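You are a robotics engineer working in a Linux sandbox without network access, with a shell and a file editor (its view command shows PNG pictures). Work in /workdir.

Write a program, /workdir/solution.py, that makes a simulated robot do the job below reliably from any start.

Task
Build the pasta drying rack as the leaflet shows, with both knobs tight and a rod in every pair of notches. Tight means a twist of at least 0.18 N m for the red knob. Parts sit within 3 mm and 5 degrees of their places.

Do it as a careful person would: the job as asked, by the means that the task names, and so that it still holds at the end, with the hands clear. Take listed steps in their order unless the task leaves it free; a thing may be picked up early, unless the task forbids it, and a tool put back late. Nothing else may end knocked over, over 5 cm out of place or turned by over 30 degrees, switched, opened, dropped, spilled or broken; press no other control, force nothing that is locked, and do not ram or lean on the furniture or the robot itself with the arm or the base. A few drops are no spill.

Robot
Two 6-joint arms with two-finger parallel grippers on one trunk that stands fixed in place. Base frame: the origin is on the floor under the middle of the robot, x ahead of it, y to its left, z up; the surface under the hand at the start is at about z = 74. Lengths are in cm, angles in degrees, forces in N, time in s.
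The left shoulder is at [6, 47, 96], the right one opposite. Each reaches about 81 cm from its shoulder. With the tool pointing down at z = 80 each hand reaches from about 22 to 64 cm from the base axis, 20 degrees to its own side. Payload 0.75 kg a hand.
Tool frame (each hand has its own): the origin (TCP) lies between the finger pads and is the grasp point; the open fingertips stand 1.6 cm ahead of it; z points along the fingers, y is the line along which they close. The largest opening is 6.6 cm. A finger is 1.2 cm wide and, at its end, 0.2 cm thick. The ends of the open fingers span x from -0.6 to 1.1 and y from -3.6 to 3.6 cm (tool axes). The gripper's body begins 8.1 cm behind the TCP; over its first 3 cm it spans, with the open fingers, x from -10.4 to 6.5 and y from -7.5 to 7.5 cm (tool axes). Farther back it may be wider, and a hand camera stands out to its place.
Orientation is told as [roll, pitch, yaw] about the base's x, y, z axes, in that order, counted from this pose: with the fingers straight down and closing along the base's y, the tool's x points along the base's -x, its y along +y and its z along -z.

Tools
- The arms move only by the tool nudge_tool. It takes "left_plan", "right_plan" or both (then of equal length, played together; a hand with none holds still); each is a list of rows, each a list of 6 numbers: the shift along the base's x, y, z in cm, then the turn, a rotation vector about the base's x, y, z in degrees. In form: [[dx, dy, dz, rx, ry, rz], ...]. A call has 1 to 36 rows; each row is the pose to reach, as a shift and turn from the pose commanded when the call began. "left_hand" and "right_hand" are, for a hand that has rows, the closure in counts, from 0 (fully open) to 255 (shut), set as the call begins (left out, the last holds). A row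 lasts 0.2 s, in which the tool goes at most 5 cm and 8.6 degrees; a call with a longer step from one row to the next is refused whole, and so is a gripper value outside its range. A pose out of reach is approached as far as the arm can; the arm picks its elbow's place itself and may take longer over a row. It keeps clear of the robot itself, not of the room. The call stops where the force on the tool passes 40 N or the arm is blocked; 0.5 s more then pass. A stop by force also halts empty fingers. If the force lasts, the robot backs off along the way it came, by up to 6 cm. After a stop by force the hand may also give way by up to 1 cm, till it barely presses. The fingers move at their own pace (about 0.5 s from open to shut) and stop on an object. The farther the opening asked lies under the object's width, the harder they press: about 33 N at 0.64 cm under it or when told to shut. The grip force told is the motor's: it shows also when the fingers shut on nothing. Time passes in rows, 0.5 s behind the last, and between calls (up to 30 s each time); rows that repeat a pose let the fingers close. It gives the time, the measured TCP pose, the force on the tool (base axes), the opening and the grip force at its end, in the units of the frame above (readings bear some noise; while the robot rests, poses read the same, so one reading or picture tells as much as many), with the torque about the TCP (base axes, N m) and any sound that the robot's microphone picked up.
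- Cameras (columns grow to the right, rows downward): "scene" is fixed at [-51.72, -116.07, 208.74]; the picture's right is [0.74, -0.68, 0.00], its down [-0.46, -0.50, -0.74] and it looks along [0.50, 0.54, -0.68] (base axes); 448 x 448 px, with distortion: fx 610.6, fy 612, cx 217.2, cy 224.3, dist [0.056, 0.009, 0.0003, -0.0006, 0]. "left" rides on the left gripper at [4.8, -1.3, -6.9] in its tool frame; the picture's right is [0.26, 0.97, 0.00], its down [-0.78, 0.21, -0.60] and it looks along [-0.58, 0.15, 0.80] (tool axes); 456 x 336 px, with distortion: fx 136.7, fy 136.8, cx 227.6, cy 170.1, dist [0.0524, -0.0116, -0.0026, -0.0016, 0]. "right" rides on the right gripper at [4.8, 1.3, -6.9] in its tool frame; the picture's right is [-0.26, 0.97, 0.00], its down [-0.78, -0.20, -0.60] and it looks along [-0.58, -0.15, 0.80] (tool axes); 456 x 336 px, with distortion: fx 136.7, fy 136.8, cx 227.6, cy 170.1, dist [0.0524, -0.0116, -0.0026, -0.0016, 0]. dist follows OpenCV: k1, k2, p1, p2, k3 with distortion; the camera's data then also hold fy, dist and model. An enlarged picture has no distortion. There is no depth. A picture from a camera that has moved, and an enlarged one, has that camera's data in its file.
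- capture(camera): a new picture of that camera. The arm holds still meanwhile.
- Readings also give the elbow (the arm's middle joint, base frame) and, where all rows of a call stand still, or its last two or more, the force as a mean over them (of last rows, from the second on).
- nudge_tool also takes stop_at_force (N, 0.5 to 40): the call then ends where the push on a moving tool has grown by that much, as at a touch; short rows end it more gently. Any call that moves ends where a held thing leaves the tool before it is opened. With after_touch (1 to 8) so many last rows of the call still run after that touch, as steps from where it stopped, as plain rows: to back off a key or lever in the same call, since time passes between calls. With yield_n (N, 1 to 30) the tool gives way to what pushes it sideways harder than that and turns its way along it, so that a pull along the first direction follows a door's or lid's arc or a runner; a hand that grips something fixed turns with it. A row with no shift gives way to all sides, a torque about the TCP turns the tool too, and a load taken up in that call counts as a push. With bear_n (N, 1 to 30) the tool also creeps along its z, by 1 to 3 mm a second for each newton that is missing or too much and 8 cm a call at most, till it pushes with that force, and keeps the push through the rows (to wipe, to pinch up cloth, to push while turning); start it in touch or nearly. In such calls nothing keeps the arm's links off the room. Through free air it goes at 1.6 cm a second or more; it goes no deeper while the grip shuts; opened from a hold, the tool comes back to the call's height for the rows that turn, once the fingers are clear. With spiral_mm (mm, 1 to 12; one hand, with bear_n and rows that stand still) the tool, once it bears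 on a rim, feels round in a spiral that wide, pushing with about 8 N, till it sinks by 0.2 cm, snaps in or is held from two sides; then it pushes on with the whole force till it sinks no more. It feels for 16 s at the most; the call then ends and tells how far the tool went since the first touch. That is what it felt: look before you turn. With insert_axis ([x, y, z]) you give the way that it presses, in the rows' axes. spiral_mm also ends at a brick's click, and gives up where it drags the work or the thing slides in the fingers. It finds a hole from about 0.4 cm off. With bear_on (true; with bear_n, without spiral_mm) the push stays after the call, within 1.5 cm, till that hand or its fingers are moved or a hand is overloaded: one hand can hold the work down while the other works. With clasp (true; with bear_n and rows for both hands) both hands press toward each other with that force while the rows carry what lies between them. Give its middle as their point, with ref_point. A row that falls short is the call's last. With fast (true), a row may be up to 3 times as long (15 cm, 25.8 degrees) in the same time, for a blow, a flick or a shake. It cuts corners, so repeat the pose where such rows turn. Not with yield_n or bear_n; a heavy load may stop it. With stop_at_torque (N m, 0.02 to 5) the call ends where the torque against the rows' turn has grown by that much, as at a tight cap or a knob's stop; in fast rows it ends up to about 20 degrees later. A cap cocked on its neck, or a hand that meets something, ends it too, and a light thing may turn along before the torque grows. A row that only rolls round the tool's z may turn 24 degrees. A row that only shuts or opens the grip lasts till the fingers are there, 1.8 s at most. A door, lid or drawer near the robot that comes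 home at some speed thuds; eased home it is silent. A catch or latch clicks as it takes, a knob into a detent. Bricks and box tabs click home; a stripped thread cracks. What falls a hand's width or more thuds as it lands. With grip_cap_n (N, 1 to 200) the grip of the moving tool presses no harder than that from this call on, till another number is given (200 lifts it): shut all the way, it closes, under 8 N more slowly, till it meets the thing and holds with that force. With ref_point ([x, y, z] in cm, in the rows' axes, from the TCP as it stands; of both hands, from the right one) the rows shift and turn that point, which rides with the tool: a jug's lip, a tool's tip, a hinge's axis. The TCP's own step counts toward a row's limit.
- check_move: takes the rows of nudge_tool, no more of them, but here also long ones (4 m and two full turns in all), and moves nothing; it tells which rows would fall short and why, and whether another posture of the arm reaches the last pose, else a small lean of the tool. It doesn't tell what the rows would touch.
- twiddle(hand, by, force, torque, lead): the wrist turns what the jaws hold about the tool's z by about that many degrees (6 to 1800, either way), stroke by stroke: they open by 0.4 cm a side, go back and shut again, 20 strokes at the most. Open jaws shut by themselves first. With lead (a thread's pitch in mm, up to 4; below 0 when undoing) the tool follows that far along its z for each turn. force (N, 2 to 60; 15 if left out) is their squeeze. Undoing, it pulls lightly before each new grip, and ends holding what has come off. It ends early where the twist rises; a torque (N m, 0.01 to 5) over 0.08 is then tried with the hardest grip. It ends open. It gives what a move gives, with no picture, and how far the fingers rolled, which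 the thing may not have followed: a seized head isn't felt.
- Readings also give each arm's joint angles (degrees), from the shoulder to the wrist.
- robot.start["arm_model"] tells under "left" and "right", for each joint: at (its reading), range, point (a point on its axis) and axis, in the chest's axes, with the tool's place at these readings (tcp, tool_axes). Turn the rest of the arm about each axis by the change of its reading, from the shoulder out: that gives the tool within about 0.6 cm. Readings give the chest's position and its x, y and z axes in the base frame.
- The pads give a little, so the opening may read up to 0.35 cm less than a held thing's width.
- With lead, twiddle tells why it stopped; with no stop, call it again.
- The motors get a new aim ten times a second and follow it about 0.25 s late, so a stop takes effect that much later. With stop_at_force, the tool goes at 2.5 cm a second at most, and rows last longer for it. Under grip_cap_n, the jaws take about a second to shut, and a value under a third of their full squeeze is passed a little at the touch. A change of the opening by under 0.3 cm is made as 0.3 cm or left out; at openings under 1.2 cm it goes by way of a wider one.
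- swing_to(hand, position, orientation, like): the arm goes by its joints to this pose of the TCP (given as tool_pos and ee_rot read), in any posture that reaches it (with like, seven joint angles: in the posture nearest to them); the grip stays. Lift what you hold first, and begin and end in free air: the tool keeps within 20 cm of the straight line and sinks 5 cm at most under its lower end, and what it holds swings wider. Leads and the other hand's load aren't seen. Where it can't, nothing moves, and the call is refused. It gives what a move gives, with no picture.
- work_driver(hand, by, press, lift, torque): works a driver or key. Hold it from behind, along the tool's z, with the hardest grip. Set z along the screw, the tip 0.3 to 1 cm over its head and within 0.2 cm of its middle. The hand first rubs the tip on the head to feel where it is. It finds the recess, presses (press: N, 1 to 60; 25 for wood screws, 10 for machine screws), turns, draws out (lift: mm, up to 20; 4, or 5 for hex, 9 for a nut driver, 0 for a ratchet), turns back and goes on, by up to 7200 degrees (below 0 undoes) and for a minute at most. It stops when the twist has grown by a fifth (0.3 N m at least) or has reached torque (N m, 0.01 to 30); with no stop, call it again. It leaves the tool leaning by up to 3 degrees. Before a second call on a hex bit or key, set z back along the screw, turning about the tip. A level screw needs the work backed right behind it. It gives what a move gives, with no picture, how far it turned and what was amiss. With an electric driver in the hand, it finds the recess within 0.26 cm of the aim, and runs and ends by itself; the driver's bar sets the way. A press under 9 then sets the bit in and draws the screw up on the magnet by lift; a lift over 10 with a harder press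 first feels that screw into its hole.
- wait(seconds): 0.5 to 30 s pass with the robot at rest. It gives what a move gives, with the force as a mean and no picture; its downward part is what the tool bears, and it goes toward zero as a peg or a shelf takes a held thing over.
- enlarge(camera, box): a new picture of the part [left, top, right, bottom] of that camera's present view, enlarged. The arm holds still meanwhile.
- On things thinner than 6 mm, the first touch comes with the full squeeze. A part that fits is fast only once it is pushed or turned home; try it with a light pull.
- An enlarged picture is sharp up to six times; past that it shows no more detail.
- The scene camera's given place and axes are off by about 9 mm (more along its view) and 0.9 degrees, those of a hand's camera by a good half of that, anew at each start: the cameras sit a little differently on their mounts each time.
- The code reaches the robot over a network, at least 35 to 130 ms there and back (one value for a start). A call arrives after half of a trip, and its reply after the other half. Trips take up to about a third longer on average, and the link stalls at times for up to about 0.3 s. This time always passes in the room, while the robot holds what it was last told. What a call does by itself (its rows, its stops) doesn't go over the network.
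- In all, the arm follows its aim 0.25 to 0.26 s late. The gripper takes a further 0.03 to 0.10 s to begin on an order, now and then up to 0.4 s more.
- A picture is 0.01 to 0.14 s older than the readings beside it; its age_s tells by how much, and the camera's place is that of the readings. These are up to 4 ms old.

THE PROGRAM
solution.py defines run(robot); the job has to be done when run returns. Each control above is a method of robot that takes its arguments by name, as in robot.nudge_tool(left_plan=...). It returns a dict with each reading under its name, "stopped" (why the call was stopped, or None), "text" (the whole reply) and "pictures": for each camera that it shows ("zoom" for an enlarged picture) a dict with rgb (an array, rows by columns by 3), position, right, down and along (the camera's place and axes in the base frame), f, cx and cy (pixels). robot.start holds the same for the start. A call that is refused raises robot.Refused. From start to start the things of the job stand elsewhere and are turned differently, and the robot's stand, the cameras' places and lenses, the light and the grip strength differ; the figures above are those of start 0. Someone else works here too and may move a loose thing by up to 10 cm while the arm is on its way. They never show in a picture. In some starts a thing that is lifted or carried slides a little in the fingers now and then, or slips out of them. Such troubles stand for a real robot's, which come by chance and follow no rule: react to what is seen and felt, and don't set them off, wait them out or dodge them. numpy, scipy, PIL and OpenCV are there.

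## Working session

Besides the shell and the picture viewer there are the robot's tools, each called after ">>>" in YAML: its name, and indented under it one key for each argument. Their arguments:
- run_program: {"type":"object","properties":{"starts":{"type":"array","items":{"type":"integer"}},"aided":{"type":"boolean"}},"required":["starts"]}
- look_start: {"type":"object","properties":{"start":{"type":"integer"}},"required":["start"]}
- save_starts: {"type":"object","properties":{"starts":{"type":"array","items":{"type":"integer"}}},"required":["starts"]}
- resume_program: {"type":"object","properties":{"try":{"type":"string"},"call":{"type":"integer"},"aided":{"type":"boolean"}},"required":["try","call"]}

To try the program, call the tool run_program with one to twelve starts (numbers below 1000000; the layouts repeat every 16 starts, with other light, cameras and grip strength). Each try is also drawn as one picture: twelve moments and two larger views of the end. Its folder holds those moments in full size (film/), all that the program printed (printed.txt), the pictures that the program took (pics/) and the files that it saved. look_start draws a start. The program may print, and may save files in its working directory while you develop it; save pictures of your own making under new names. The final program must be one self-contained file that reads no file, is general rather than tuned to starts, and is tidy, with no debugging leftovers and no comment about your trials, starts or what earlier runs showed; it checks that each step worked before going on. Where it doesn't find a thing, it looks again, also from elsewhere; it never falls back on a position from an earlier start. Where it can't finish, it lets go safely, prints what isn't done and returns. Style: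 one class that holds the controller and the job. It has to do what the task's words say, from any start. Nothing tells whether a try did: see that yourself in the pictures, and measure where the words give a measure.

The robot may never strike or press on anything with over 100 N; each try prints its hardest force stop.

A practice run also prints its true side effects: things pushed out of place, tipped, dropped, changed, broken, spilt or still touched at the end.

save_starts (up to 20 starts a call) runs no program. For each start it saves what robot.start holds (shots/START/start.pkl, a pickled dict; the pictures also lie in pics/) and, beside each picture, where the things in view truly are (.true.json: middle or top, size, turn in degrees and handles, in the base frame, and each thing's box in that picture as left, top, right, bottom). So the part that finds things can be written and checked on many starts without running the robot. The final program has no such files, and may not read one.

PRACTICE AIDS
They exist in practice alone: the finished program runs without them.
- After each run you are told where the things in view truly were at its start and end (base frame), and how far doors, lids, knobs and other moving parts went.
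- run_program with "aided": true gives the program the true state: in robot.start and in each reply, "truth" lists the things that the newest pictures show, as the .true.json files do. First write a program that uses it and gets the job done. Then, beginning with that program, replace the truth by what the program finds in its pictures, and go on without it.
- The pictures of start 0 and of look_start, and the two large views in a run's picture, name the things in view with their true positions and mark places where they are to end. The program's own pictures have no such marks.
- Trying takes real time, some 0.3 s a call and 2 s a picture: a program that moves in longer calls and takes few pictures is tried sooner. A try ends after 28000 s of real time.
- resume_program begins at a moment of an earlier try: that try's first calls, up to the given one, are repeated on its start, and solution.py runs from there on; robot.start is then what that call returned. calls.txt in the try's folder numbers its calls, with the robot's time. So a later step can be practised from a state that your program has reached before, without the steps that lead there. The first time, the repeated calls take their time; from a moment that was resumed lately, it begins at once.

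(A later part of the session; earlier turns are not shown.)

```bash
cd /workdir; ls; ls src dev; wc -l src/*; cat dev/mock.py; cat solution.py
```

```text
__pycache__
dev
pics
rack.py
runs
shots
solution.py
src
start0
tab.py
dev:
__pycache__
build.py
col.py
col2.py
dbg.py
dims.py
dims2.py
dims3.py
ed.py
err1.pkl
err1.py
err2.py
fric.py
grip.py
grip2.py
kin1.py
lg.sh
lib0.py
mock.py
mont.py
sag.py
t1.py
t2.py
t3.py
t4.py
tdet.py
util.py
views.py
vis0.py

src:
a_head.py
b_init.py
b_models.py
c_vision.py
d_kin.py
e_state.py
f_motion.py
g_plan.py
h_survey.py
i_grasp.py
j_site.py
k_job.py
  144 src/a_head.py
   28 src/b_init.py
   69 src/b_models.py
  176 src/c_vision.py
   38 src/d_kin.py
  141 src/e_state.py
  158 src/f_motion.py
  177 src/g_plan.py
  154 src/h_survey.py
  260 src/i_grasp.py
  154 src/j_site.py
  201 src/k_job.py
 1700 total
from dbg import *
class Mock(Dbg):
    grip=0; rows=0
    def call(s,tool,**k): s.n+=1; return {'stopped':'x','text':''}
    def play(s,arm,aims,**o):
        s.n+=1; s.t+=0.5+0.2*len(aims); s.last={a.name+'_wrist_force':0 for a in s.arms}
        c=o.get(arm.name+'_hand')
        if c is not None: arm.opening=s.grip if c==255 else 6.6*(1-c/255)
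        q=aims[-1]-arm.lag-arm.trim
        for _ in range(3): j=q-s.sag(arm,q if _==0 else j)
        arm.twist=0
        if c is None or len(aims)>1: arm.joints=j
        arm.aim=aims[-1]; return True
    def close_on(s,arm,part,index): s.grip=s.grasps[part.kind].width[index]; super().close_on(arm,part,index)
    def photograph(s,arm,points=None): s.npic+=1; s.n+=1
    def measure(s,v,t): return True
    def track(s,*a): return True
    def start_thread(s,seat): s.line_up(seat); return True
    def tighten(s,seat): s.roll(s.right,160,23)
    def dump(s,*a,**k): pass
if __name__=='__main__':
    Dbg.__init__(Mock.__new__(Mock),SimpleNamespace(start=pickle.load(open('/workdir/shots/0/start.pkl','rb'))))
    for d in sys.argv[1:]:
        os.chdir('/workdir/runs/'+d); b=Mock.load('stock.pkl'); b.logf=open('mock.txt','w'); t=time.time(); b.t=0
        try:
            b.prepare_site()
            for seat in b.seats: b.fill(seat)
            r='ok'
        except Exception: r=traceback.format_exc()[-400:]
        L=open('mock.txt').read()
        print(d,r,f'cpu {time.time()-t:.0f}s sim {b.t:.0f}s calls {b.n} pics {b.npic} grasps',L.count('GRASP'),'lays',L.count('LAY'),'slides',L.count('SLIDE'),flush=True)
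import sys; sys.path.insert(0,'/workdir/dev')
from dbg import *
def run(robot):
    b=Dbg.load('/workdir/runs/013_start15/f05.pkl',robot)
    try:
        for a in b.arms: b.anchor(a)
        for seat in b.seats[5:10]: b.fill(seat)
    except Exception: b.log(traceback.format_exc()); print('EXC')
    b.flush()
```

```bash
cd /workdir; cat src/a_head.py src/b_init.py src/b_models.py src/d_kin.py
```

```text
"""Builds the pasta drying rack: tray, uprights, bearers, knobs and rods, in the leaflet's order.

Every part has a small 3-D model whose edges are fitted to the hand cameras' pictures. One Kalman
filter holds the poses of the parts together with the joint offsets and camera mounts of both arms,
so the arms calibrate themselves while they work. Lengths are in cm, angles in radians unless named
otherwise, and a pose is a 4x4 matrix.
"""
from types import SimpleNamespace

import cv2
import numpy as np
from scipy.linalg import eigvalsh
from scipy.sparse.csgraph import shortest_path
from scipy.spatial.transform import Rotation

HANDS = ("right", "left")
TABLE_Z, PLATFORM_X, PLATFORM_Z = 74.0, 16.5, 83.5
SHOULDER = {"right": np.array([6.0, -47.0, 96.0]), "left": np.array([6.0, 47.0, 96.0])}
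UPPER_ARM, FOREARM, HAND, ELBOW_BEND = np.hypot(30, 5.955), 30.0, 20.0, np.arctan2(5.955, 30)
JOINT_LIMITS = np.radians([[-100, -60, 2, -172, -102, -172], [100, 69, 172, 172, 123, 172]])
JOINT_SIGNS = {"right": np.ones(6), "left": np.array([-1, 1, 1, -1, 1, -1])}
JOINT_STICTION = np.radians([0.12, 0.73, 0.34, 0.12, 0.2, 0.15])
SMALLEST_STEP = np.radians([0.11, 0.05, 0.05, 0.06, 0.06, 0.1])
JOINT_STIFFNESS = 100 * np.array([43, 265, 300, 10, 37, 10.0])  # N cm per radian
JOINT_LEVERS = np.array([45, 45, 35, 15, 20, 10])
TOOL_DOWN = np.diag([-1.0, 1.0, -1.0, 1.0])
MAX_OPENING = 6.6
FINGERTIP = np.array([0.3, 0.0, 1.46])
APPROACH, RELEASE, SITE_LIMIT = 6.0, 1.1, 40
PICTURE = np.array([456, 336])
CELL = 1 / 3
MAP_X, MAP_Y = np.meshgrid(np.arange(14, 92, CELL), np.arange(-95, 85, CELL), indexing="ij")

PINE, WALNUT, RED, STEEL, BLACK, ANY, GREEN = range(7)

BASE_TOP, SOCKET_X, SOCKET_HALF = 2.6, 11.5, 1.03
POST_LENGTH, FOOT_TENON, HEAD_TENON, STUD = 17.0, 2.0, 1.72, 0.8
BEARER_TOP, NOTCH_FLOOR, NOTCH_HALF = 1.8, 0.9, 0.55
NOTCHES = (-11.6, -8.8, -6.0, -3.2, 3.2, 6.0, 8.8, 11.6)
ROD_RADIUS = 0.5

# Rough hulls for keeping clear: the corners of a box, and a radius round it.
HULLS = {"base": ((-14, -6.5, 0), (14, 6.5, 2.9), 0.0), "tray": ((-9, -5, 0), (9, 5, 1.8), 0.0),
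         "upright": ((-1.3, -1.3, -2), (1.3, 1.3, 19.2), 0.0), "bearer": ((-12.9, -1.3, 0), (12.9, 1.3, 1.8), 0.0),
         "knob": ((-0.4, -0.4, 1.1), (0.4, 0.4, 1.1), 1.15), "rod": ((0, 0, -14), (0, 0, 14), 0.55)}
# Fitting: the leading point, its height over the seat at first touch, how well to aim, where to look from, how to press.
FITTING = {kind: SimpleNamespace(tip=tip, entry=entry, play=play, degrees=degrees, view=view, force=force)
           for kind, tip, entry, play, degrees, view, force in (
               ("tray", (0, 0, 0), 0.6, 0.12, 0.8, (0, 0, -2), 2),
               ("upright", (0, 0, -FOOT_TENON), FOOT_TENON, 0.08, 0.7, (0, 0, -3), 10),
               ("bearer", (0, 0, 0), BEARER_TOP + STUD, 0.08, 0.7, (0, 4, 0), 10),
               ("knob", (0, 0, 0), STUD, 0.06, 1.0, (-2.5, 0, 0), 3),
               ("rod", (0, 0, 0), 1.0, 0.1, 0.4, (0, 0, -1), 1))}
STROKE, TWIST_AIM, TWIST_ENOUGH = 160, 0.28, 0.23  # degrees either way; N m as read, which includes friction
PART_COUNTS = {"base": 1, "tray": 1, "upright": 2, "bearer": 2, "knob": 2, "rod": 8}


def shift(x=0.0, y=0.0, z=0.0):
    """Pose(s) of a pure translation."""
    place = np.stack(np.broadcast_arrays(x, y, z), -1)
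    pose = np.tile(np.eye(4), place.shape[:-1] + (1, 1))
    pose[..., :3, 3] = place
    return pose


def turn(axis, angle):
    """Pose(s) of a rotation about the x, y or z axis."""
    i, j = {"x": (1, 2), "y": (2, 0), "z": (0, 1)}[axis]
    pose = np.tile(np.eye(4), np.shape(angle) + (1, 1))
    pose[..., i, i] = pose[..., j, j] = np.cos(angle)
    pose[..., j, i] = np.sin(angle)
    pose[..., i, j] = -np.sin(angle)
    return pose


def spin(axis, degrees):
    return turn(axis, np.radians(degrees))


def invert(pose):
    return np.linalg.inv(pose)


def carry(pose, points):
    """Points of a frame, told in the frame that the pose(s) are given in."""
    return points @ np.swapaxes(pose[..., :3, :3], -1, -2) + pose[..., None, :3, 3]


def to_pose(twist):
    """Pose from a shift and a rotation vector."""
    pose = shift(*twist[:3])
    pose[:3, :3] = cv2.Rodrigues(np.array(twist[3:], float))[0]
    return pose


def to_twist(pose):
    return np.r_[pose[:3, 3], Rotation.from_matrix(pose[:3, :3]).as_rotvec()]


def gap(start, end):
    """Shift and turn, in the base's axes, that lead from one pose to another."""
    return np.r_[end[:3, 3] - start[:3, 3], Rotation.from_matrix(end[:3, :3] @ start[:3, :3].T).as_rotvec()]


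def advance(pose, step):
    """The pose after a shift and turn given in the base's axes."""
    moved = to_pose(step) @ pose
    moved[:3, 3] = pose[:3, 3] + step[:3]
    return moved


def adjoint(pose):
    """Matrix that takes a small twist from a frame to its parent frame."""
    matrix = np.zeros((6, 6))
    matrix[:3, :3] = matrix[3:, 3:] = pose[:3, :3]
    matrix[:3, 3:] = np.cross(pose[:3, 3], pose[:3, :3].T).T
    return matrix


def variance(shifts, degrees):
    """Covariance of a twist from the standard deviations of its shifts and turns."""
    return np.diag(np.r_[np.broadcast_to(shifts, 3), np.radians(np.broadcast_to(degrees, 3))] ** 2)


def upright_tool(x, y, z, yaw=0.0, lean=0.0):
    """Pose(s) of a tool that points down, turned by `yaw` and leaning forward by `lean` degrees."""
    return shift(x, y, z) @ spin("z", yaw) @ spin("y", -np.asarray(lean)) @ TOOL_DOWN


def ramp(value, zero, one):
    return np.clip((value - zero) / (one - zero), 0, 1)


# How each part shows from above: material, half length, half width, and the ways it can lie on the table.
LYING = {"base": (PINE, 14, 6.5, [np.eye(4)]), "tray": (STEEL, 9, 5, [np.eye(4)]),
         "upright": (PINE, 10.3, 1.3, [shift(z=1.3) @ spin("y", a) @ shift(z=-z) for a in (90, -90) for z in (7.5, 9.2)]),
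         "bearer": (WALNUT, 12.9, 1.3, [np.eye(4)]),
         "knob": (RED, 1.4, 1.4, [np.eye(4)]),
         "rod": (PINE, 14.6, 0.5, [shift(z=1.3) @ spin("y", 90)])}
SYMMETRY = {kind: spin("z", np.arange(0, 360, step))
            for kind, step in dict(base=180, tray=180, upright=90, bearer=180, knob=30, rod=30).items()}
SYMMETRY["rod"] = np.vstack([SYMMETRY["rod"], spin("x", 180) @ SYMMETRY["rod"]])


class RackBuilder:
    """Finds the parts, plans and drives both arms, and does the job."""

    def __init__(self, robot):
        self.robot = robot
        self.random = np.random.default_rng(1)
        self.shapes = self.part_shapes()
        self.grasps = self.part_grasps()
        self.things, self.cov = [], np.zeros((0, 0))
        self.right, self.left = self.arms = [self.add(name, "arm") for name in HANDS]
        for arm in self.arms:
            arm.bias, arm.lag, arm.load = np.zeros(6), np.zeros(6), None
            arm.green = (-0.27, -0.15, 105.0)
            self.cov[arm.slot, arm.slot] = np.diag(np.radians([0.7, 0.3, 0.3, 2.2, 2.2, 2.2]) ** 2)
        self.note(robot.start)
        for arm in self.arms:
            picture = robot.start["pictures"][arm.name]
            axes = Rotation.from_matrix(np.column_stack([picture[key] for key in ("right", "down", "along")]))
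            place = to_pose(np.r_[picture["position"], axes.as_rotvec()])
            arm.lens = SimpleNamespace(focal=picture["f"], centre=np.array([picture["cx"], picture["cy"]]))
            arm.camera = self.add(f"{arm.name} camera", "camera")
            self.put(arm.camera, arm, invert(self.where(arm)) @ place, 0.4, 0.6)
        self.parts = [self.add(f"{kind} {i + 1}", kind) for kind, count in PART_COUNTS.items() for i in range(count)]
        self.base = self.parts[0]
        self.seats = self.rack_seats()
        self.table = self.to_rest = self.to_leaflet = None
        self.reserved = np.zeros(MAP_X.shape, bool)

    # ------------------------------------------------------------------ models of the parts

    @staticmethod
    def block(x, y, z, material, top=None, drawn=True):
        """A box, or with `top` (x and y at the second z) a tapered one. A lone number means +-."""
        x, y, z, top_x, top_y = [(-v, v) if np.isscalar(v) else v for v in (x, y, z, *(top or (x, y)))]
        corners = [[[(a, b, c) for a in xs] for b in ys] for xs, ys, c in ((x, y, z[0]), (top_x, top_y, z[1]))]
        return np.array(corners, float), material, drawn

    @staticmethod
    def shape(blocks=(), profile=(), material=None):
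        """Bounding planes and edge points of blocks, with a round piece whose profile gives radii along z."""
        normals, offsets, points, steps = [], [], [np.zeros((0, 3))], [np.zeros((0, 3))]
        for corners, _, drawn in blocks:
            for axis in range(3):
                faces = np.moveaxis(corners, axis, 0)
                for face in faces:
                    normal = np.cross(face[1, 1] - face[0, 0], face[1, 0] - face[0, 1])
                    normal *= np.sign(normal @ (face.mean((0, 1)) - corners.mean((0, 1, 2)))) / np.linalg.norm(normal)
                    normals.append(normal)
                    offsets.append(normal @ face[0, 0])
                for start, end in zip(faces[0].reshape(4, 3), faces[1].reshape(4, 3)):
                    count = int(np.linalg.norm(end - start) / 0.15)
                    if drawn and count > 1:
                        points.append(start + (end - start) * np.arange(1, count)[:, None] / count)
                        steps.append(np.tile((end - start) / count, (count - 1, 1)))
        extent = np.vstack([corners.reshape(-1, 3) for corners, _, _ in blocks] + [[(-r, -r, z), (r, r, z)] for z, r in profile])
        return SimpleNamespace(normals=np.array(normals), offsets=np.array(offsets), profile=profile, material=material,
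                               materials=np.array([b[1] for b in blocks]), points=np.vstack(points),
                               steps=np.vstack(steps), low=extent.min(0), high=extent.max(0))

    def part_shapes(self):
        block = self.block
        inner, outer, board, rail = SOCKET_X - SOCKET_HALF, SOCKET_X + SOCKET_HALF, (0, BASE_TOP), (BASE_TOP, 3.05)
        base = [block(inner, 6.5, board, PINE)]
        walls = [0.83, *np.add.outer(NOTCHES[4:], (-NOTCH_HALF, NOTCH_HALF)).ravel(), 12.9]
        bearer = []
        for s in (-1, 1):
            base += [block((s * outer, s * 14), 6.5, board, PINE),
                     block((inner, outer), (s * SOCKET_HALF, s * 6.5), board, PINE),
                     block((-inner, -outer), (s * SOCKET_HALF, s * 6.5), board, PINE),
                     block((s * inner, s * outer), SOCKET_HALF, (0, 0.5), PINE, drawn=False),
                     block((s * 9.15, s * 9.75), 3.5, rail, WALNUT), block(7, (s * 5.15, s * 5.75), rail, WALNUT)]
            bearer += [block(walls[0], (s * walls[0], s * 1.3), (0, BEARER_TOP), WALNUT)]
            bearer += [block((s * walls[0], s * walls[-1]), 1.3, (0, NOTCH_FLOOR), WALNUT)]
            for a, b in s * np.reshape(walls, (-1, 2)):
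                ridge = (a + 0.15 * s * (abs(a) > 1), b - 0.15 * s * (abs(b) < 12))
                bearer += [block((a, b), 1.3, (NOTCH_FLOOR, 1.55), WALNUT),
                           block((a, b), 1.3, (1.55, BEARER_TOP), WALNUT, top=(ridge, 1.3))]
        head = POST_LENGTH + HEAD_TENON
        upright = [block(1.29, 1.29, (0, POST_LENGTH), PINE), block(1, 1, (0, 0.2 - FOOT_TENON), PINE),
                   block(1, 1, (0.2 - FOOT_TENON, -FOOT_TENON), PINE, top=(0.85, 0.85)),
                   block(0.8, 0.8, (POST_LENGTH, head - 0.2), PINE),
                   block(0.8, 0.8, (head - 0.2, head), PINE, top=(0.65, 0.65))]
        tray = [block(9.02, 4.45, (1.779, 1.78), STEEL), block(8.45, 5.02, (1.779, 1.78), STEEL),
                block(8.9, 4.9, (1.777, 1.778), STEEL, drawn=False), block(8.9, 4.9, (0, 1.77), ANY, drawn=False)]
        bead = [(13.4, ROD_RADIUS), (13.7, 0.73), (14.2, 0.73), (14.6, 0.35)]
        return {"base": self.shape(base), "tray": self.shape(tray), "bearer": self.shape(bearer),
                "upright": self.shape(upright, [(head, 0.29), (POST_LENGTH + BEARER_TOP + STUD, 0.29)], STEEL),
                "knob": self.shape((), [(0, 1.36), (0.6, 1.515), (1.74, 1.515), (2.2, 1.11)], RED),
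                "rod": self.shape((), [(-z, r) for z, r in bead[::-1]] + bead, PINE)}

    def finger_shape(self, opening):
        """Both fingers as tapered blocks, from sections of (z, x span, y span beyond the opening)."""
        sections = [(1.46, (-0.2, 0.79), (0, 0.16)), (-2.0, (-1.47, 1.44), (0.34, 1.73)),
                    (-3.4, (-2.1, 1.8), (0.4, 2.4)), (-5.0, (-3.2, 2.7), (0.5, 2.7)), (-8.0, (-3.2, 2.7), (0.5, 2.7))]
        return self.shape([self.block(x0, s * (opening / 2 + np.array(y0)), (z0, z1), BLACK, drawn=z0 > 0,
                                      top=(x1, s * (opening / 2 + np.array(y1))))
                           for (z0, x0, y0), (z1, x1, y1) in zip(sections, sections[1:]) for s in (-1, 1)])
    # ------------------------------------------------------------------ kinematics

    @staticmethod
    def links(hand, joints):
        """Frames after each of the six joints, and last the tool's, for one or many joint sets."""
        q = np.moveaxis(joints, -1, 0)
        waist = shift(*SHOULDER[hand]) @ turn("z", q[0])
        upper = waist @ turn("y", q[1] + ELBOW_BEND)
        elbow = upper @ shift(z=UPPER_ARM) @ turn("y", q[2] - ELBOW_BEND - np.pi / 2)
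        forearm = elbow @ shift(x=FOREARM) @ turn("x", q[3])
        wrist = forearm @ turn("y", q[4])
        flange = wrist @ turn("x", q[5])
        return waist, upper, elbow, forearm, wrist, flange, flange @ shift(x=HAND) @ spin("y", 90)

    def forward(self, hand, joints):
        return self.links(hand, joints)[-1]

    @staticmethod
    def inverse(hand, pose, roll=0.0):
        """Elbow-up joint angles for tool pose(s), with the forearm's roll on the side of `roll`."""
        wrist = pose[..., :3, 3] - HAND * pose[..., :3, 2] - SHOULDER[hand]
        waist, span = np.arctan2(wrist[..., 1], wrist[..., 0]), np.linalg.norm(wrist, axis=-1)
        slant = np.arccos(wrist[..., 2] / span)
        upper = slant - np.arccos(np.clip((UPPER_ARM ** 2 + span ** 2 - FOREARM ** 2) / (2 * UPPER_ARM * span), -1, 1))
        fore = slant + np.arccos(np.clip((FOREARM ** 2 + span ** 2 - UPPER_ARM ** 2) / (2 * FOREARM * span), -1, 1))
        m = turn("y", np.pi / 2 - fore) @ turn("z", -waist) @ pose @ spin("y", -90)
        side = np.where(np.cos(np.arctan2(m[..., 1, 0], -m[..., 2, 0]) - roll) < 0, -1, 1)
        return np.stack([waist, upper - ELBOW_BEND, fore - upper + ELBOW_BEND,
                         np.arctan2(side * m[..., 1, 0], -side * m[..., 2, 0]),
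                         side * np.arccos(np.clip(m[..., 0, 0], -1, 1)),
                         np.arctan2(side * m[..., 0, 1], side * m[..., 0, 2])], -1)

    def joint_twists(self, hand, joints, pose):
        """How a pose that rides on the tool moves, in its own axes, as each joint turns."""
        back = invert(pose)
        return np.array([adjoint(back @ frame)[:, 3 + axis]
                         for frame, axis in zip(self.links(hand, joints), (2, 1, 1, 0, 1, 0))]).T
```

```bash
cd /workdir; cat src/e_state.py src/f_motion.py
```

```text
    # ------------------------------------------------------------------ what is known: the Kalman filter

    def add(self, name, kind):
        """A thing with six unknowns: an arm's joint offsets, or else its pose on its parent."""
        size = len(self.cov)
        self.cov = np.pad(self.cov, (0, 6))
        self.things.append(SimpleNamespace(name=name, kind=kind, shape=self.shapes.get(kind), parent=None, pose=np.eye(4),
                                           slot=slice(size, size + 6), seat=None, lost=kind in self.shapes))
        return self.things[-1]

    def where(self, thing, view=None):
        """Pose in the base frame, now or when a picture was taken."""
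        if thing is None:
            return np.eye(4)
        if thing.kind == "arm":
            return self.forward(thing.name, (view.joints[thing.name] if view else thing.joints) + thing.bias)
        return self.where(thing.parent, view) @ thing.pose

    def middle(self, part):
        return carry(self.where(part), (part.shape.low + part.shape.high)[None] / 2)[0]

    def relation(self, thing, frame, view=None):
        """Pose of a thing in another's frame, and its derivative by all unknowns."""
        pose, slope = self.where(thing, view), np.zeros((6, len(self.cov)))
        for link, sign in ((thing, 1), (frame, -1)):
            while link:
                if link.kind == "arm":
                    joints = (view.joints[link.name] if view else link.joints) + link.bias
                    slope[:, link.slot] += sign * self.joint_twists(link.name, joints, pose)
                else:
                    slope[:, link.slot] += sign * adjoint(invert(pose) @ self.where(link, view))
                link = link.parent
        return invert(self.where(frame, view)) @ pose, slope

    def doubt(self, thing, frame, point):
        """Standard deviations, along the base's axes, of a point of a thing as seen from a frame."""
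        pose = self.where(thing)
        slope = (adjoint(invert(shift(*point)) @ pose) @ self.relation(thing, frame)[1])[:3]
        return np.sqrt(np.diag(slope @ self.cov @ slope.T))

    def loosen(self, thing, shifts, degrees, frame=None):
        """Allows for a thing having moved, along and about the axes of a frame (or the base's, at its middle)."""
        pose = self.where(thing)
        if frame is None:
            frame = shift(*self.middle(thing)) if thing.shape else pose
        lever = adjoint(invert(pose) @ frame)
        self.cov[thing.slot, thing.slot] += lever @ variance(shifts, degrees) @ lever.T

    def put(self, thing, parent, pose, shifts, degrees):
        """Forgets what was known of a thing's pose and starts from a new one."""
        thing.parent, thing.pose, thing.lost = parent, pose, False
        self.cov[thing.slot] = self.cov[:, thing.slot] = 0
        self.loosen(thing, shifts, degrees)

    def attach(self, thing, parent):
        """From now on the thing rides on another parent; None is the table."""
        change = np.eye(len(self.cov))
        thing.pose, change[thing.slot] = self.relation(thing, parent)
        thing.parent, self.cov = parent, change @ self.cov @ change.T

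    def correct(self, thing, frame, seen, information, gradient=0, view=None):
        """Iterated Kalman update from a measured pose of a thing in another's frame."""
        applied = np.zeros(len(self.cov))
        for _ in range(2):
            pose, slope = self.relation(thing, frame, view)
            spread = self.cov @ slope.T
            gain = spread @ np.linalg.inv(np.eye(6) + information @ slope @ spread)
            step = gain @ (information @ (to_twist(invert(pose) @ seen) + slope @ applied) + gradient) - applied
            applied += step
            for each in self.things:
                if each.kind == "arm":
                    each.bias = each.bias + step[each.slot]
                else:
                    each.pose = each.pose @ to_pose(step[each.slot])
        self.cov = self.cov - gain @ information @ spread.T
        self.cov = (self.cov + self.cov.T) / 2

    # ------------------------------------------------------------------ looking

    def photograph(self, arm, points=None):
        """An enlarged picture of the given points, or else of all that lies ahead of the fingers."""
        low, high = np.array([78, 0]), np.array([378, 220])
        if points is not None:
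            pixels = self.project(arm.lens, carry(invert(self.where(arm.camera)), points))
            low, high = np.clip([pixels.min(0) - 8, pixels.max(0) + 8], 0, PICTURE)
        size = np.clip(((high - low) / PICTURE).max(), 1 / 5, 1) * PICTURE
        corner = np.clip((low + high - size) / 2, 0, PICTURE - size)
        picture = self.call("enlarge", camera=arm.name, box=[int(v) for v in (*corner, *(corner + size))])["pictures"]["zoom"]
        image = cv2.GaussianBlur(picture["rgb"].astype(np.float32), (0, 0), 0.6)
        colours = image[::3, ::3].reshape(-1, 3) + 4
        colours = colours[(colours[:, 0] < 0.86 * colours[:, 1]) & (colours[:, 2] < 0.97 * colours[:, 1])]
        if len(colours) > 2000:
            arm.green = (*np.median(np.log(colours[:, [0, 2]] / colours[:, [1]]), 0), np.median(colours.mean(1)))
        return SimpleNamespace(arm=arm, image=image, green=arm.green, focal=picture["f"], size=np.array(image.shape[1::-1]),
                               centre=np.array([picture["cx"], picture["cy"]]),
                               joints={each.name: each.joints for each in self.arms})

    def scene(self, view, things):
        """Shapes of things with their poses in a picture's camera."""
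        back = invert(self.where(view.arm.camera, view))
        return [(thing.shape, back @ self.where(thing, view)) for thing in things if thing.shape and not thing.lost]

    def sight(self, view, thing):
        """Fits a thing in a picture near where it is expected; None if it doesn't show there."""
        guess, slope = self.relation(thing, view.arm.camera, view)
        own = adjoint(shift(*(thing.shape.low + thing.shape.high) / 2))
        noise = own @ variance(0.012, 0.08) @ own.T
        if view.arm not in (thing, thing.parent):
            lever = adjoint(invert(guess) @ invert(view.arm.camera.pose))
            noise += lever @ variance(0.025, 0.08) @ lever.T
        others = self.scene(view, [each for each in self.things if each is not thing])
        fit = self.fit(view, thing.shape, guess, slope @ self.cov @ slope.T + 4 * noise, others)
        if fit:
            damping = np.linalg.inv(np.eye(6) + fit.information @ noise)
            fit.information, fit.gradient = damping @ fit.information, damping @ fit.gradient
        return fit

    def measure(self, view, thing):
        """Updates a thing's pose from a picture. Tells whether it was there, or None if it was out of sight."""
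        return self.accept(view, thing, self.sight(view, thing))

    def accept(self, view, thing, fit):
        if fit and fit.quality > 0.42:
            self.correct(thing, view.arm.camera, fit.pose, fit.information, fit.gradient, view)
        return fit and fit.quality > 0.42

    def track(self, view, thing, shifts, degrees, frame=None):
        """Like `measure` for a thing that may have moved by about so much, or now and then by much more."""
        known, best = self.cov, None
        for scale in (1, 5, 15):
            self.cov = known.copy()
            self.loosen(thing, np.multiply(shifts, scale), np.multiply(degrees, scale), frame)
            fit = self.sight(view, thing)
            rating = fit.quality + 0.5 * min(fit.weakest, 0.5) - 0.05 * np.log(scale) if fit else -1
            if best is None or rating > best[0]:
                best = rating, fit, self.cov
            if rating > 0.9 or not fit:
                break
        self.cov = best[2]
        return self.accept(view, thing, best[1])

    # ------------------------------------------------------------------ driving the arms

    def call(self, tool, **arguments):
        reply = getattr(self.robot, tool)(**arguments)
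        if "time" in reply:
            self.note(reply)
        return reply

    def note(self, reply):
        """Takes in the readings; the coarse joint angles are refined by the tool's pose."""
        weights = np.diag([100, 100, 100, 700, 700, 700.0]) ** 2
        for arm in self.arms:
            rotation = Rotation.from_euler("xyz", reply[f"{arm.name}_ee_rot"], degrees=True).as_rotvec()
            pose = to_pose(np.r_[reply[f"{arm.name}_tool_pos"], rotation]) @ TOOL_DOWN
            joints = np.radians(np.delete(reply[f"{arm.name}_joint angles"], 2)) * JOINT_SIGNS[arm.name]
            slope = self.joint_twists(arm.name, joints, pose)
            miss = to_twist(invert(self.forward(arm.name, joints)) @ pose)
            arm.joints = joints + np.linalg.solve(slope.T @ weights @ slope + 1e6 * np.eye(6), slope.T @ weights @ miss)
            arm.opening, arm.twist = reply[f"{arm.name}_opening"], -pose[:3, 2] @ reply[f"{arm.name}_moment"]
            arm.shape = self.finger_shape(arm.opening)

    def give(self, arm, joints, point, force):
        """How far the aim of the soft joints must lead for the tool to push with a force at one of its points."""
        frame = shift(*carry(self.forward(arm.name, joints), np.array([point]))[0])
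        return self.joint_twists(arm.name, joints, frame)[:3].T @ force / JOINT_STIFFNESS

    def sag(self, arm, joints):
        return self.give(arm, joints, (0, 0, -12), (0, 0, 10)) * (0, 1.08, 0.8, 0, 0, 0)

    def swing(self, arm, aim):
        """Goes to joint aims by the joints. Unlike rows this is absolute, and can pass a straight wrist."""
        pose = self.forward(arm.name, aim) @ TOOL_DOWN
        try:
            reply = self.call("swing_to", hand=arm.name, position=pose[:3, 3].tolist(),
                              orientation=Rotation.from_matrix(pose[:3, :3]).as_euler("xyz", degrees=True).tolist(),
                              like=np.insert(np.degrees(aim) * JOINT_SIGNS[arm.name], 2, 0).tolist())
        except self.robot.Refused:
            return False
        arm.aim = arm.joints if reply["stopped"] else aim
        return not reply["stopped"]

    def anchor(self, arm):
        """Makes the motors' aim known again, where the arm stands."""
        arm.aim, arm.trim = arm.joints + self.sag(arm, arm.joints), np.zeros(6)
        self.swing(arm, arm.aim.clip(*JOINT_LIMITS))

    def send(self, arm, aims, **options):
        """Sends joint aims as rows. Tells whether all were played."""
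        poses = [self.forward(arm.name, arm.aim)]
        for before, aim in zip([arm.aim, *aims], aims):
            step = gap(poses[-1], self.forward(arm.name, aim))
            limit = 8.2 if np.abs(aim - before)[:5].any() else 23.5
            count = int(max(np.linalg.norm(step[:3]) / 4.7, np.degrees(np.linalg.norm(step[3:])) / limit)) + 1
            poses += list(self.forward(arm.name, np.linspace(before, aim, count + 1)[1:]))
        for first in range(0, len(poses) - 1, 36):
            rows = np.array([gap(poses[first], pose) for pose in poses[first + 1:first + 37]])
            rows[:, 3:] = np.degrees(rows[:, 3:])
            reply = self.call("nudge_tool", **{f"{arm.name}_plan": rows.round(4).tolist()}, **options)
            if reply["stopped"]:
                arm.aim = arm.joints
                return False
            if "out of reach" in reply["text"]:
                self.anchor(arm)
                return False
        arm.aim = aims[-1]
        return True

    def play(self, arm, aims, **options):
        """Plays joint aims, and minds the loads. Tells whether all were played."""
        bends = np.array([arm.aim, *aims])[:, 4]
        straight = np.flatnonzero((np.abs(bends[1:]) < 0.2) | (bends[1:] * bends[:-1] < 0))
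        if len(straight) and np.abs(bends - bends[0]).max() > 0.2:
            first, last = straight[0], straight[np.argmax(np.diff(straight, append=999) > 1)] + 1
            last = min(last, len(aims) - 1)
            done = (self.send(arm, aims[:first] or [arm.aim], **options)
                    and (self.swing(arm, aims[last]) or self.send(arm, aims[first:last + 1]))
                    and (last + 1 == len(aims) or self.play(arm, aims[last + 1:])))
        else:
            done = self.send(arm, aims, **options)
        for each in self.arms:
            if each.load and each.opening < 0.1:
                self.drop(each)
        return done

    def drop(self, arm):
        """Notes that a hand has lost its load."""
        part, arm.load = arm.load, None
        self.attach(part, None)
        part.lost = True
        raise RuntimeError(f"{part.name} slipped out of the {arm.name} hand")

    def drive(self, arm, path, pace=1.0, free=True, **options):
        """Follows true joint waypoints, leading each joint by its sag and stiction. `free` means out of touch."""
        path = np.vstack([arm.joints, np.array(path) - arm.bias])
        path = np.where(np.ptp(path, axis=0) < SMALLEST_STEP, arm.joints, path)
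        path = np.vstack([path[:1]] + [np.linspace(a, b, 4)[1:] for a, b in zip(path, path[1:])])
        poses = self.forward(arm.name, path)
        effort = np.r_[0, np.cumsum(np.max([np.linalg.norm(np.diff(poses[:, :3, 3], axis=0), axis=1) / 4.2,
                                            np.linalg.norm(np.diff(poses[:, :3, :3], axis=0), axis=(1, 2)) / 0.19,
                                            np.abs(np.diff(path, axis=0)).max(1) / 0.17], 0) / pace + 1e-9)]
        steps = np.ones(int(effort[-1] + 1.6))
        steps[-1] = 0.4
        marks = np.cumsum(steps) / steps.sum() * effort[-1]
        aims, before = [], arm.joints
        for joints in np.column_stack([np.interp(marks, effort, column) for column in path.T]):
            arm.lag = np.where(np.abs(joints - before) > 0.0005, np.sign(joints - before) * JOINT_STICTION, arm.lag)
            aims.append(joints + self.sag(arm, joints) + arm.lag + arm.trim)
            before = joints
        arrived = self.play(arm, aims, **options)
        if arrived and free:
            arm.trim = np.clip(arm.trim + before - arm.joints, -0.035, 0.035)
        walk = np.abs(np.diff(path, axis=0)).sum(0).clip(0, 1)
        self.cov[arm.slot, arm.slot] += np.diag(walk * np.radians(0.03) ** 2)
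        return arrived

    def glide(self, arm, goal, pace=0.5, **options):
        """Moves the tool along a straight line to a true pose."""
        start, path = self.where(arm), [arm.joints + arm.bias]
        step = gap(start, goal)
        for share in np.linspace(0, 1, 2 + int(np.linalg.norm(step[:3]) / 1.5 + 6 * np.linalg.norm(step[3:])))[1:]:
            pose, joints = advance(start, share * step), path[-1]
            for _ in range(3):
                slope = self.joint_twists(arm.name, joints, pose) * [[1], [1], [1], [15], [15], [15]]
                miss = to_twist(invert(self.forward(arm.name, joints)) @ pose) * [1, 1, 1, 15, 15, 15]
                joints = joints + np.linalg.solve(slope.T @ slope + 2 * np.eye(6), slope.T @ miss)
            path.append(joints)
        return self.drive(arm, path[1:], pace, **options)

    def raise_by(self, arm, height, pace=0.5, **options):
        return self.glide(arm, shift(z=height) @ self.where(arm), pace, **options)

    def settle(self, arm, goal, point=FINGERTIP, tolerance=(0.08, 0.08, 0.25), degrees=0.7, tries=4):
        """Brings a point of the tool within tolerance of where a goal pose puts it; by the wrist alone if that will do."""
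        lever, tolerance = shift(*point), np.r_[tolerance, np.full(3, np.radians(degrees))]
        for attempt in range(tries + 1):
            joints, now = arm.joints + arm.bias, self.where(arm) @ lever
            miss = gap(now, goal @ lever) / tolerance
            if np.abs(miss).max() < 1 or attempt == tries:
                return np.abs(miss).max() < 1
            slope = self.joint_twists(arm.name, joints, shift(*now[:3, 3]))[:, 3:] / tolerance[:, None]
            step = np.linalg.lstsq(slope, miss, rcond=0.02)[0]
            fine = np.abs(miss - slope @ step).max() < 0.9
            if not (self.drive(arm, [joints + np.r_[0, 0, 0, step]]) if fine else self.glide(arm, goal, 0.4)):
                return False

    def roll(self, arm, degrees, pace, **options):
        """Turns the last joint to an angle, by `pace` degrees a row."""
        rows = 1 + int(abs(np.degrees(arm.aim[5]) - degrees) / pace)
        return self.play(arm, list(np.linspace(arm.aim, np.r_[arm.aim[:5], np.radians(degrees)], rows + 1)[1:]), **options)

    @staticmethod
    def counts(opening):
        return int(np.clip(round((MAX_OPENING - opening) * 255 / MAX_OPENING), 0, 255))

    def set_fingers(self, arm, opening):
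        """Opens the fingers to a width, or shuts them hard for 0."""
        self.play(arm, [arm.aim], **{f"{arm.name}_hand": self.counts(opening)})
```

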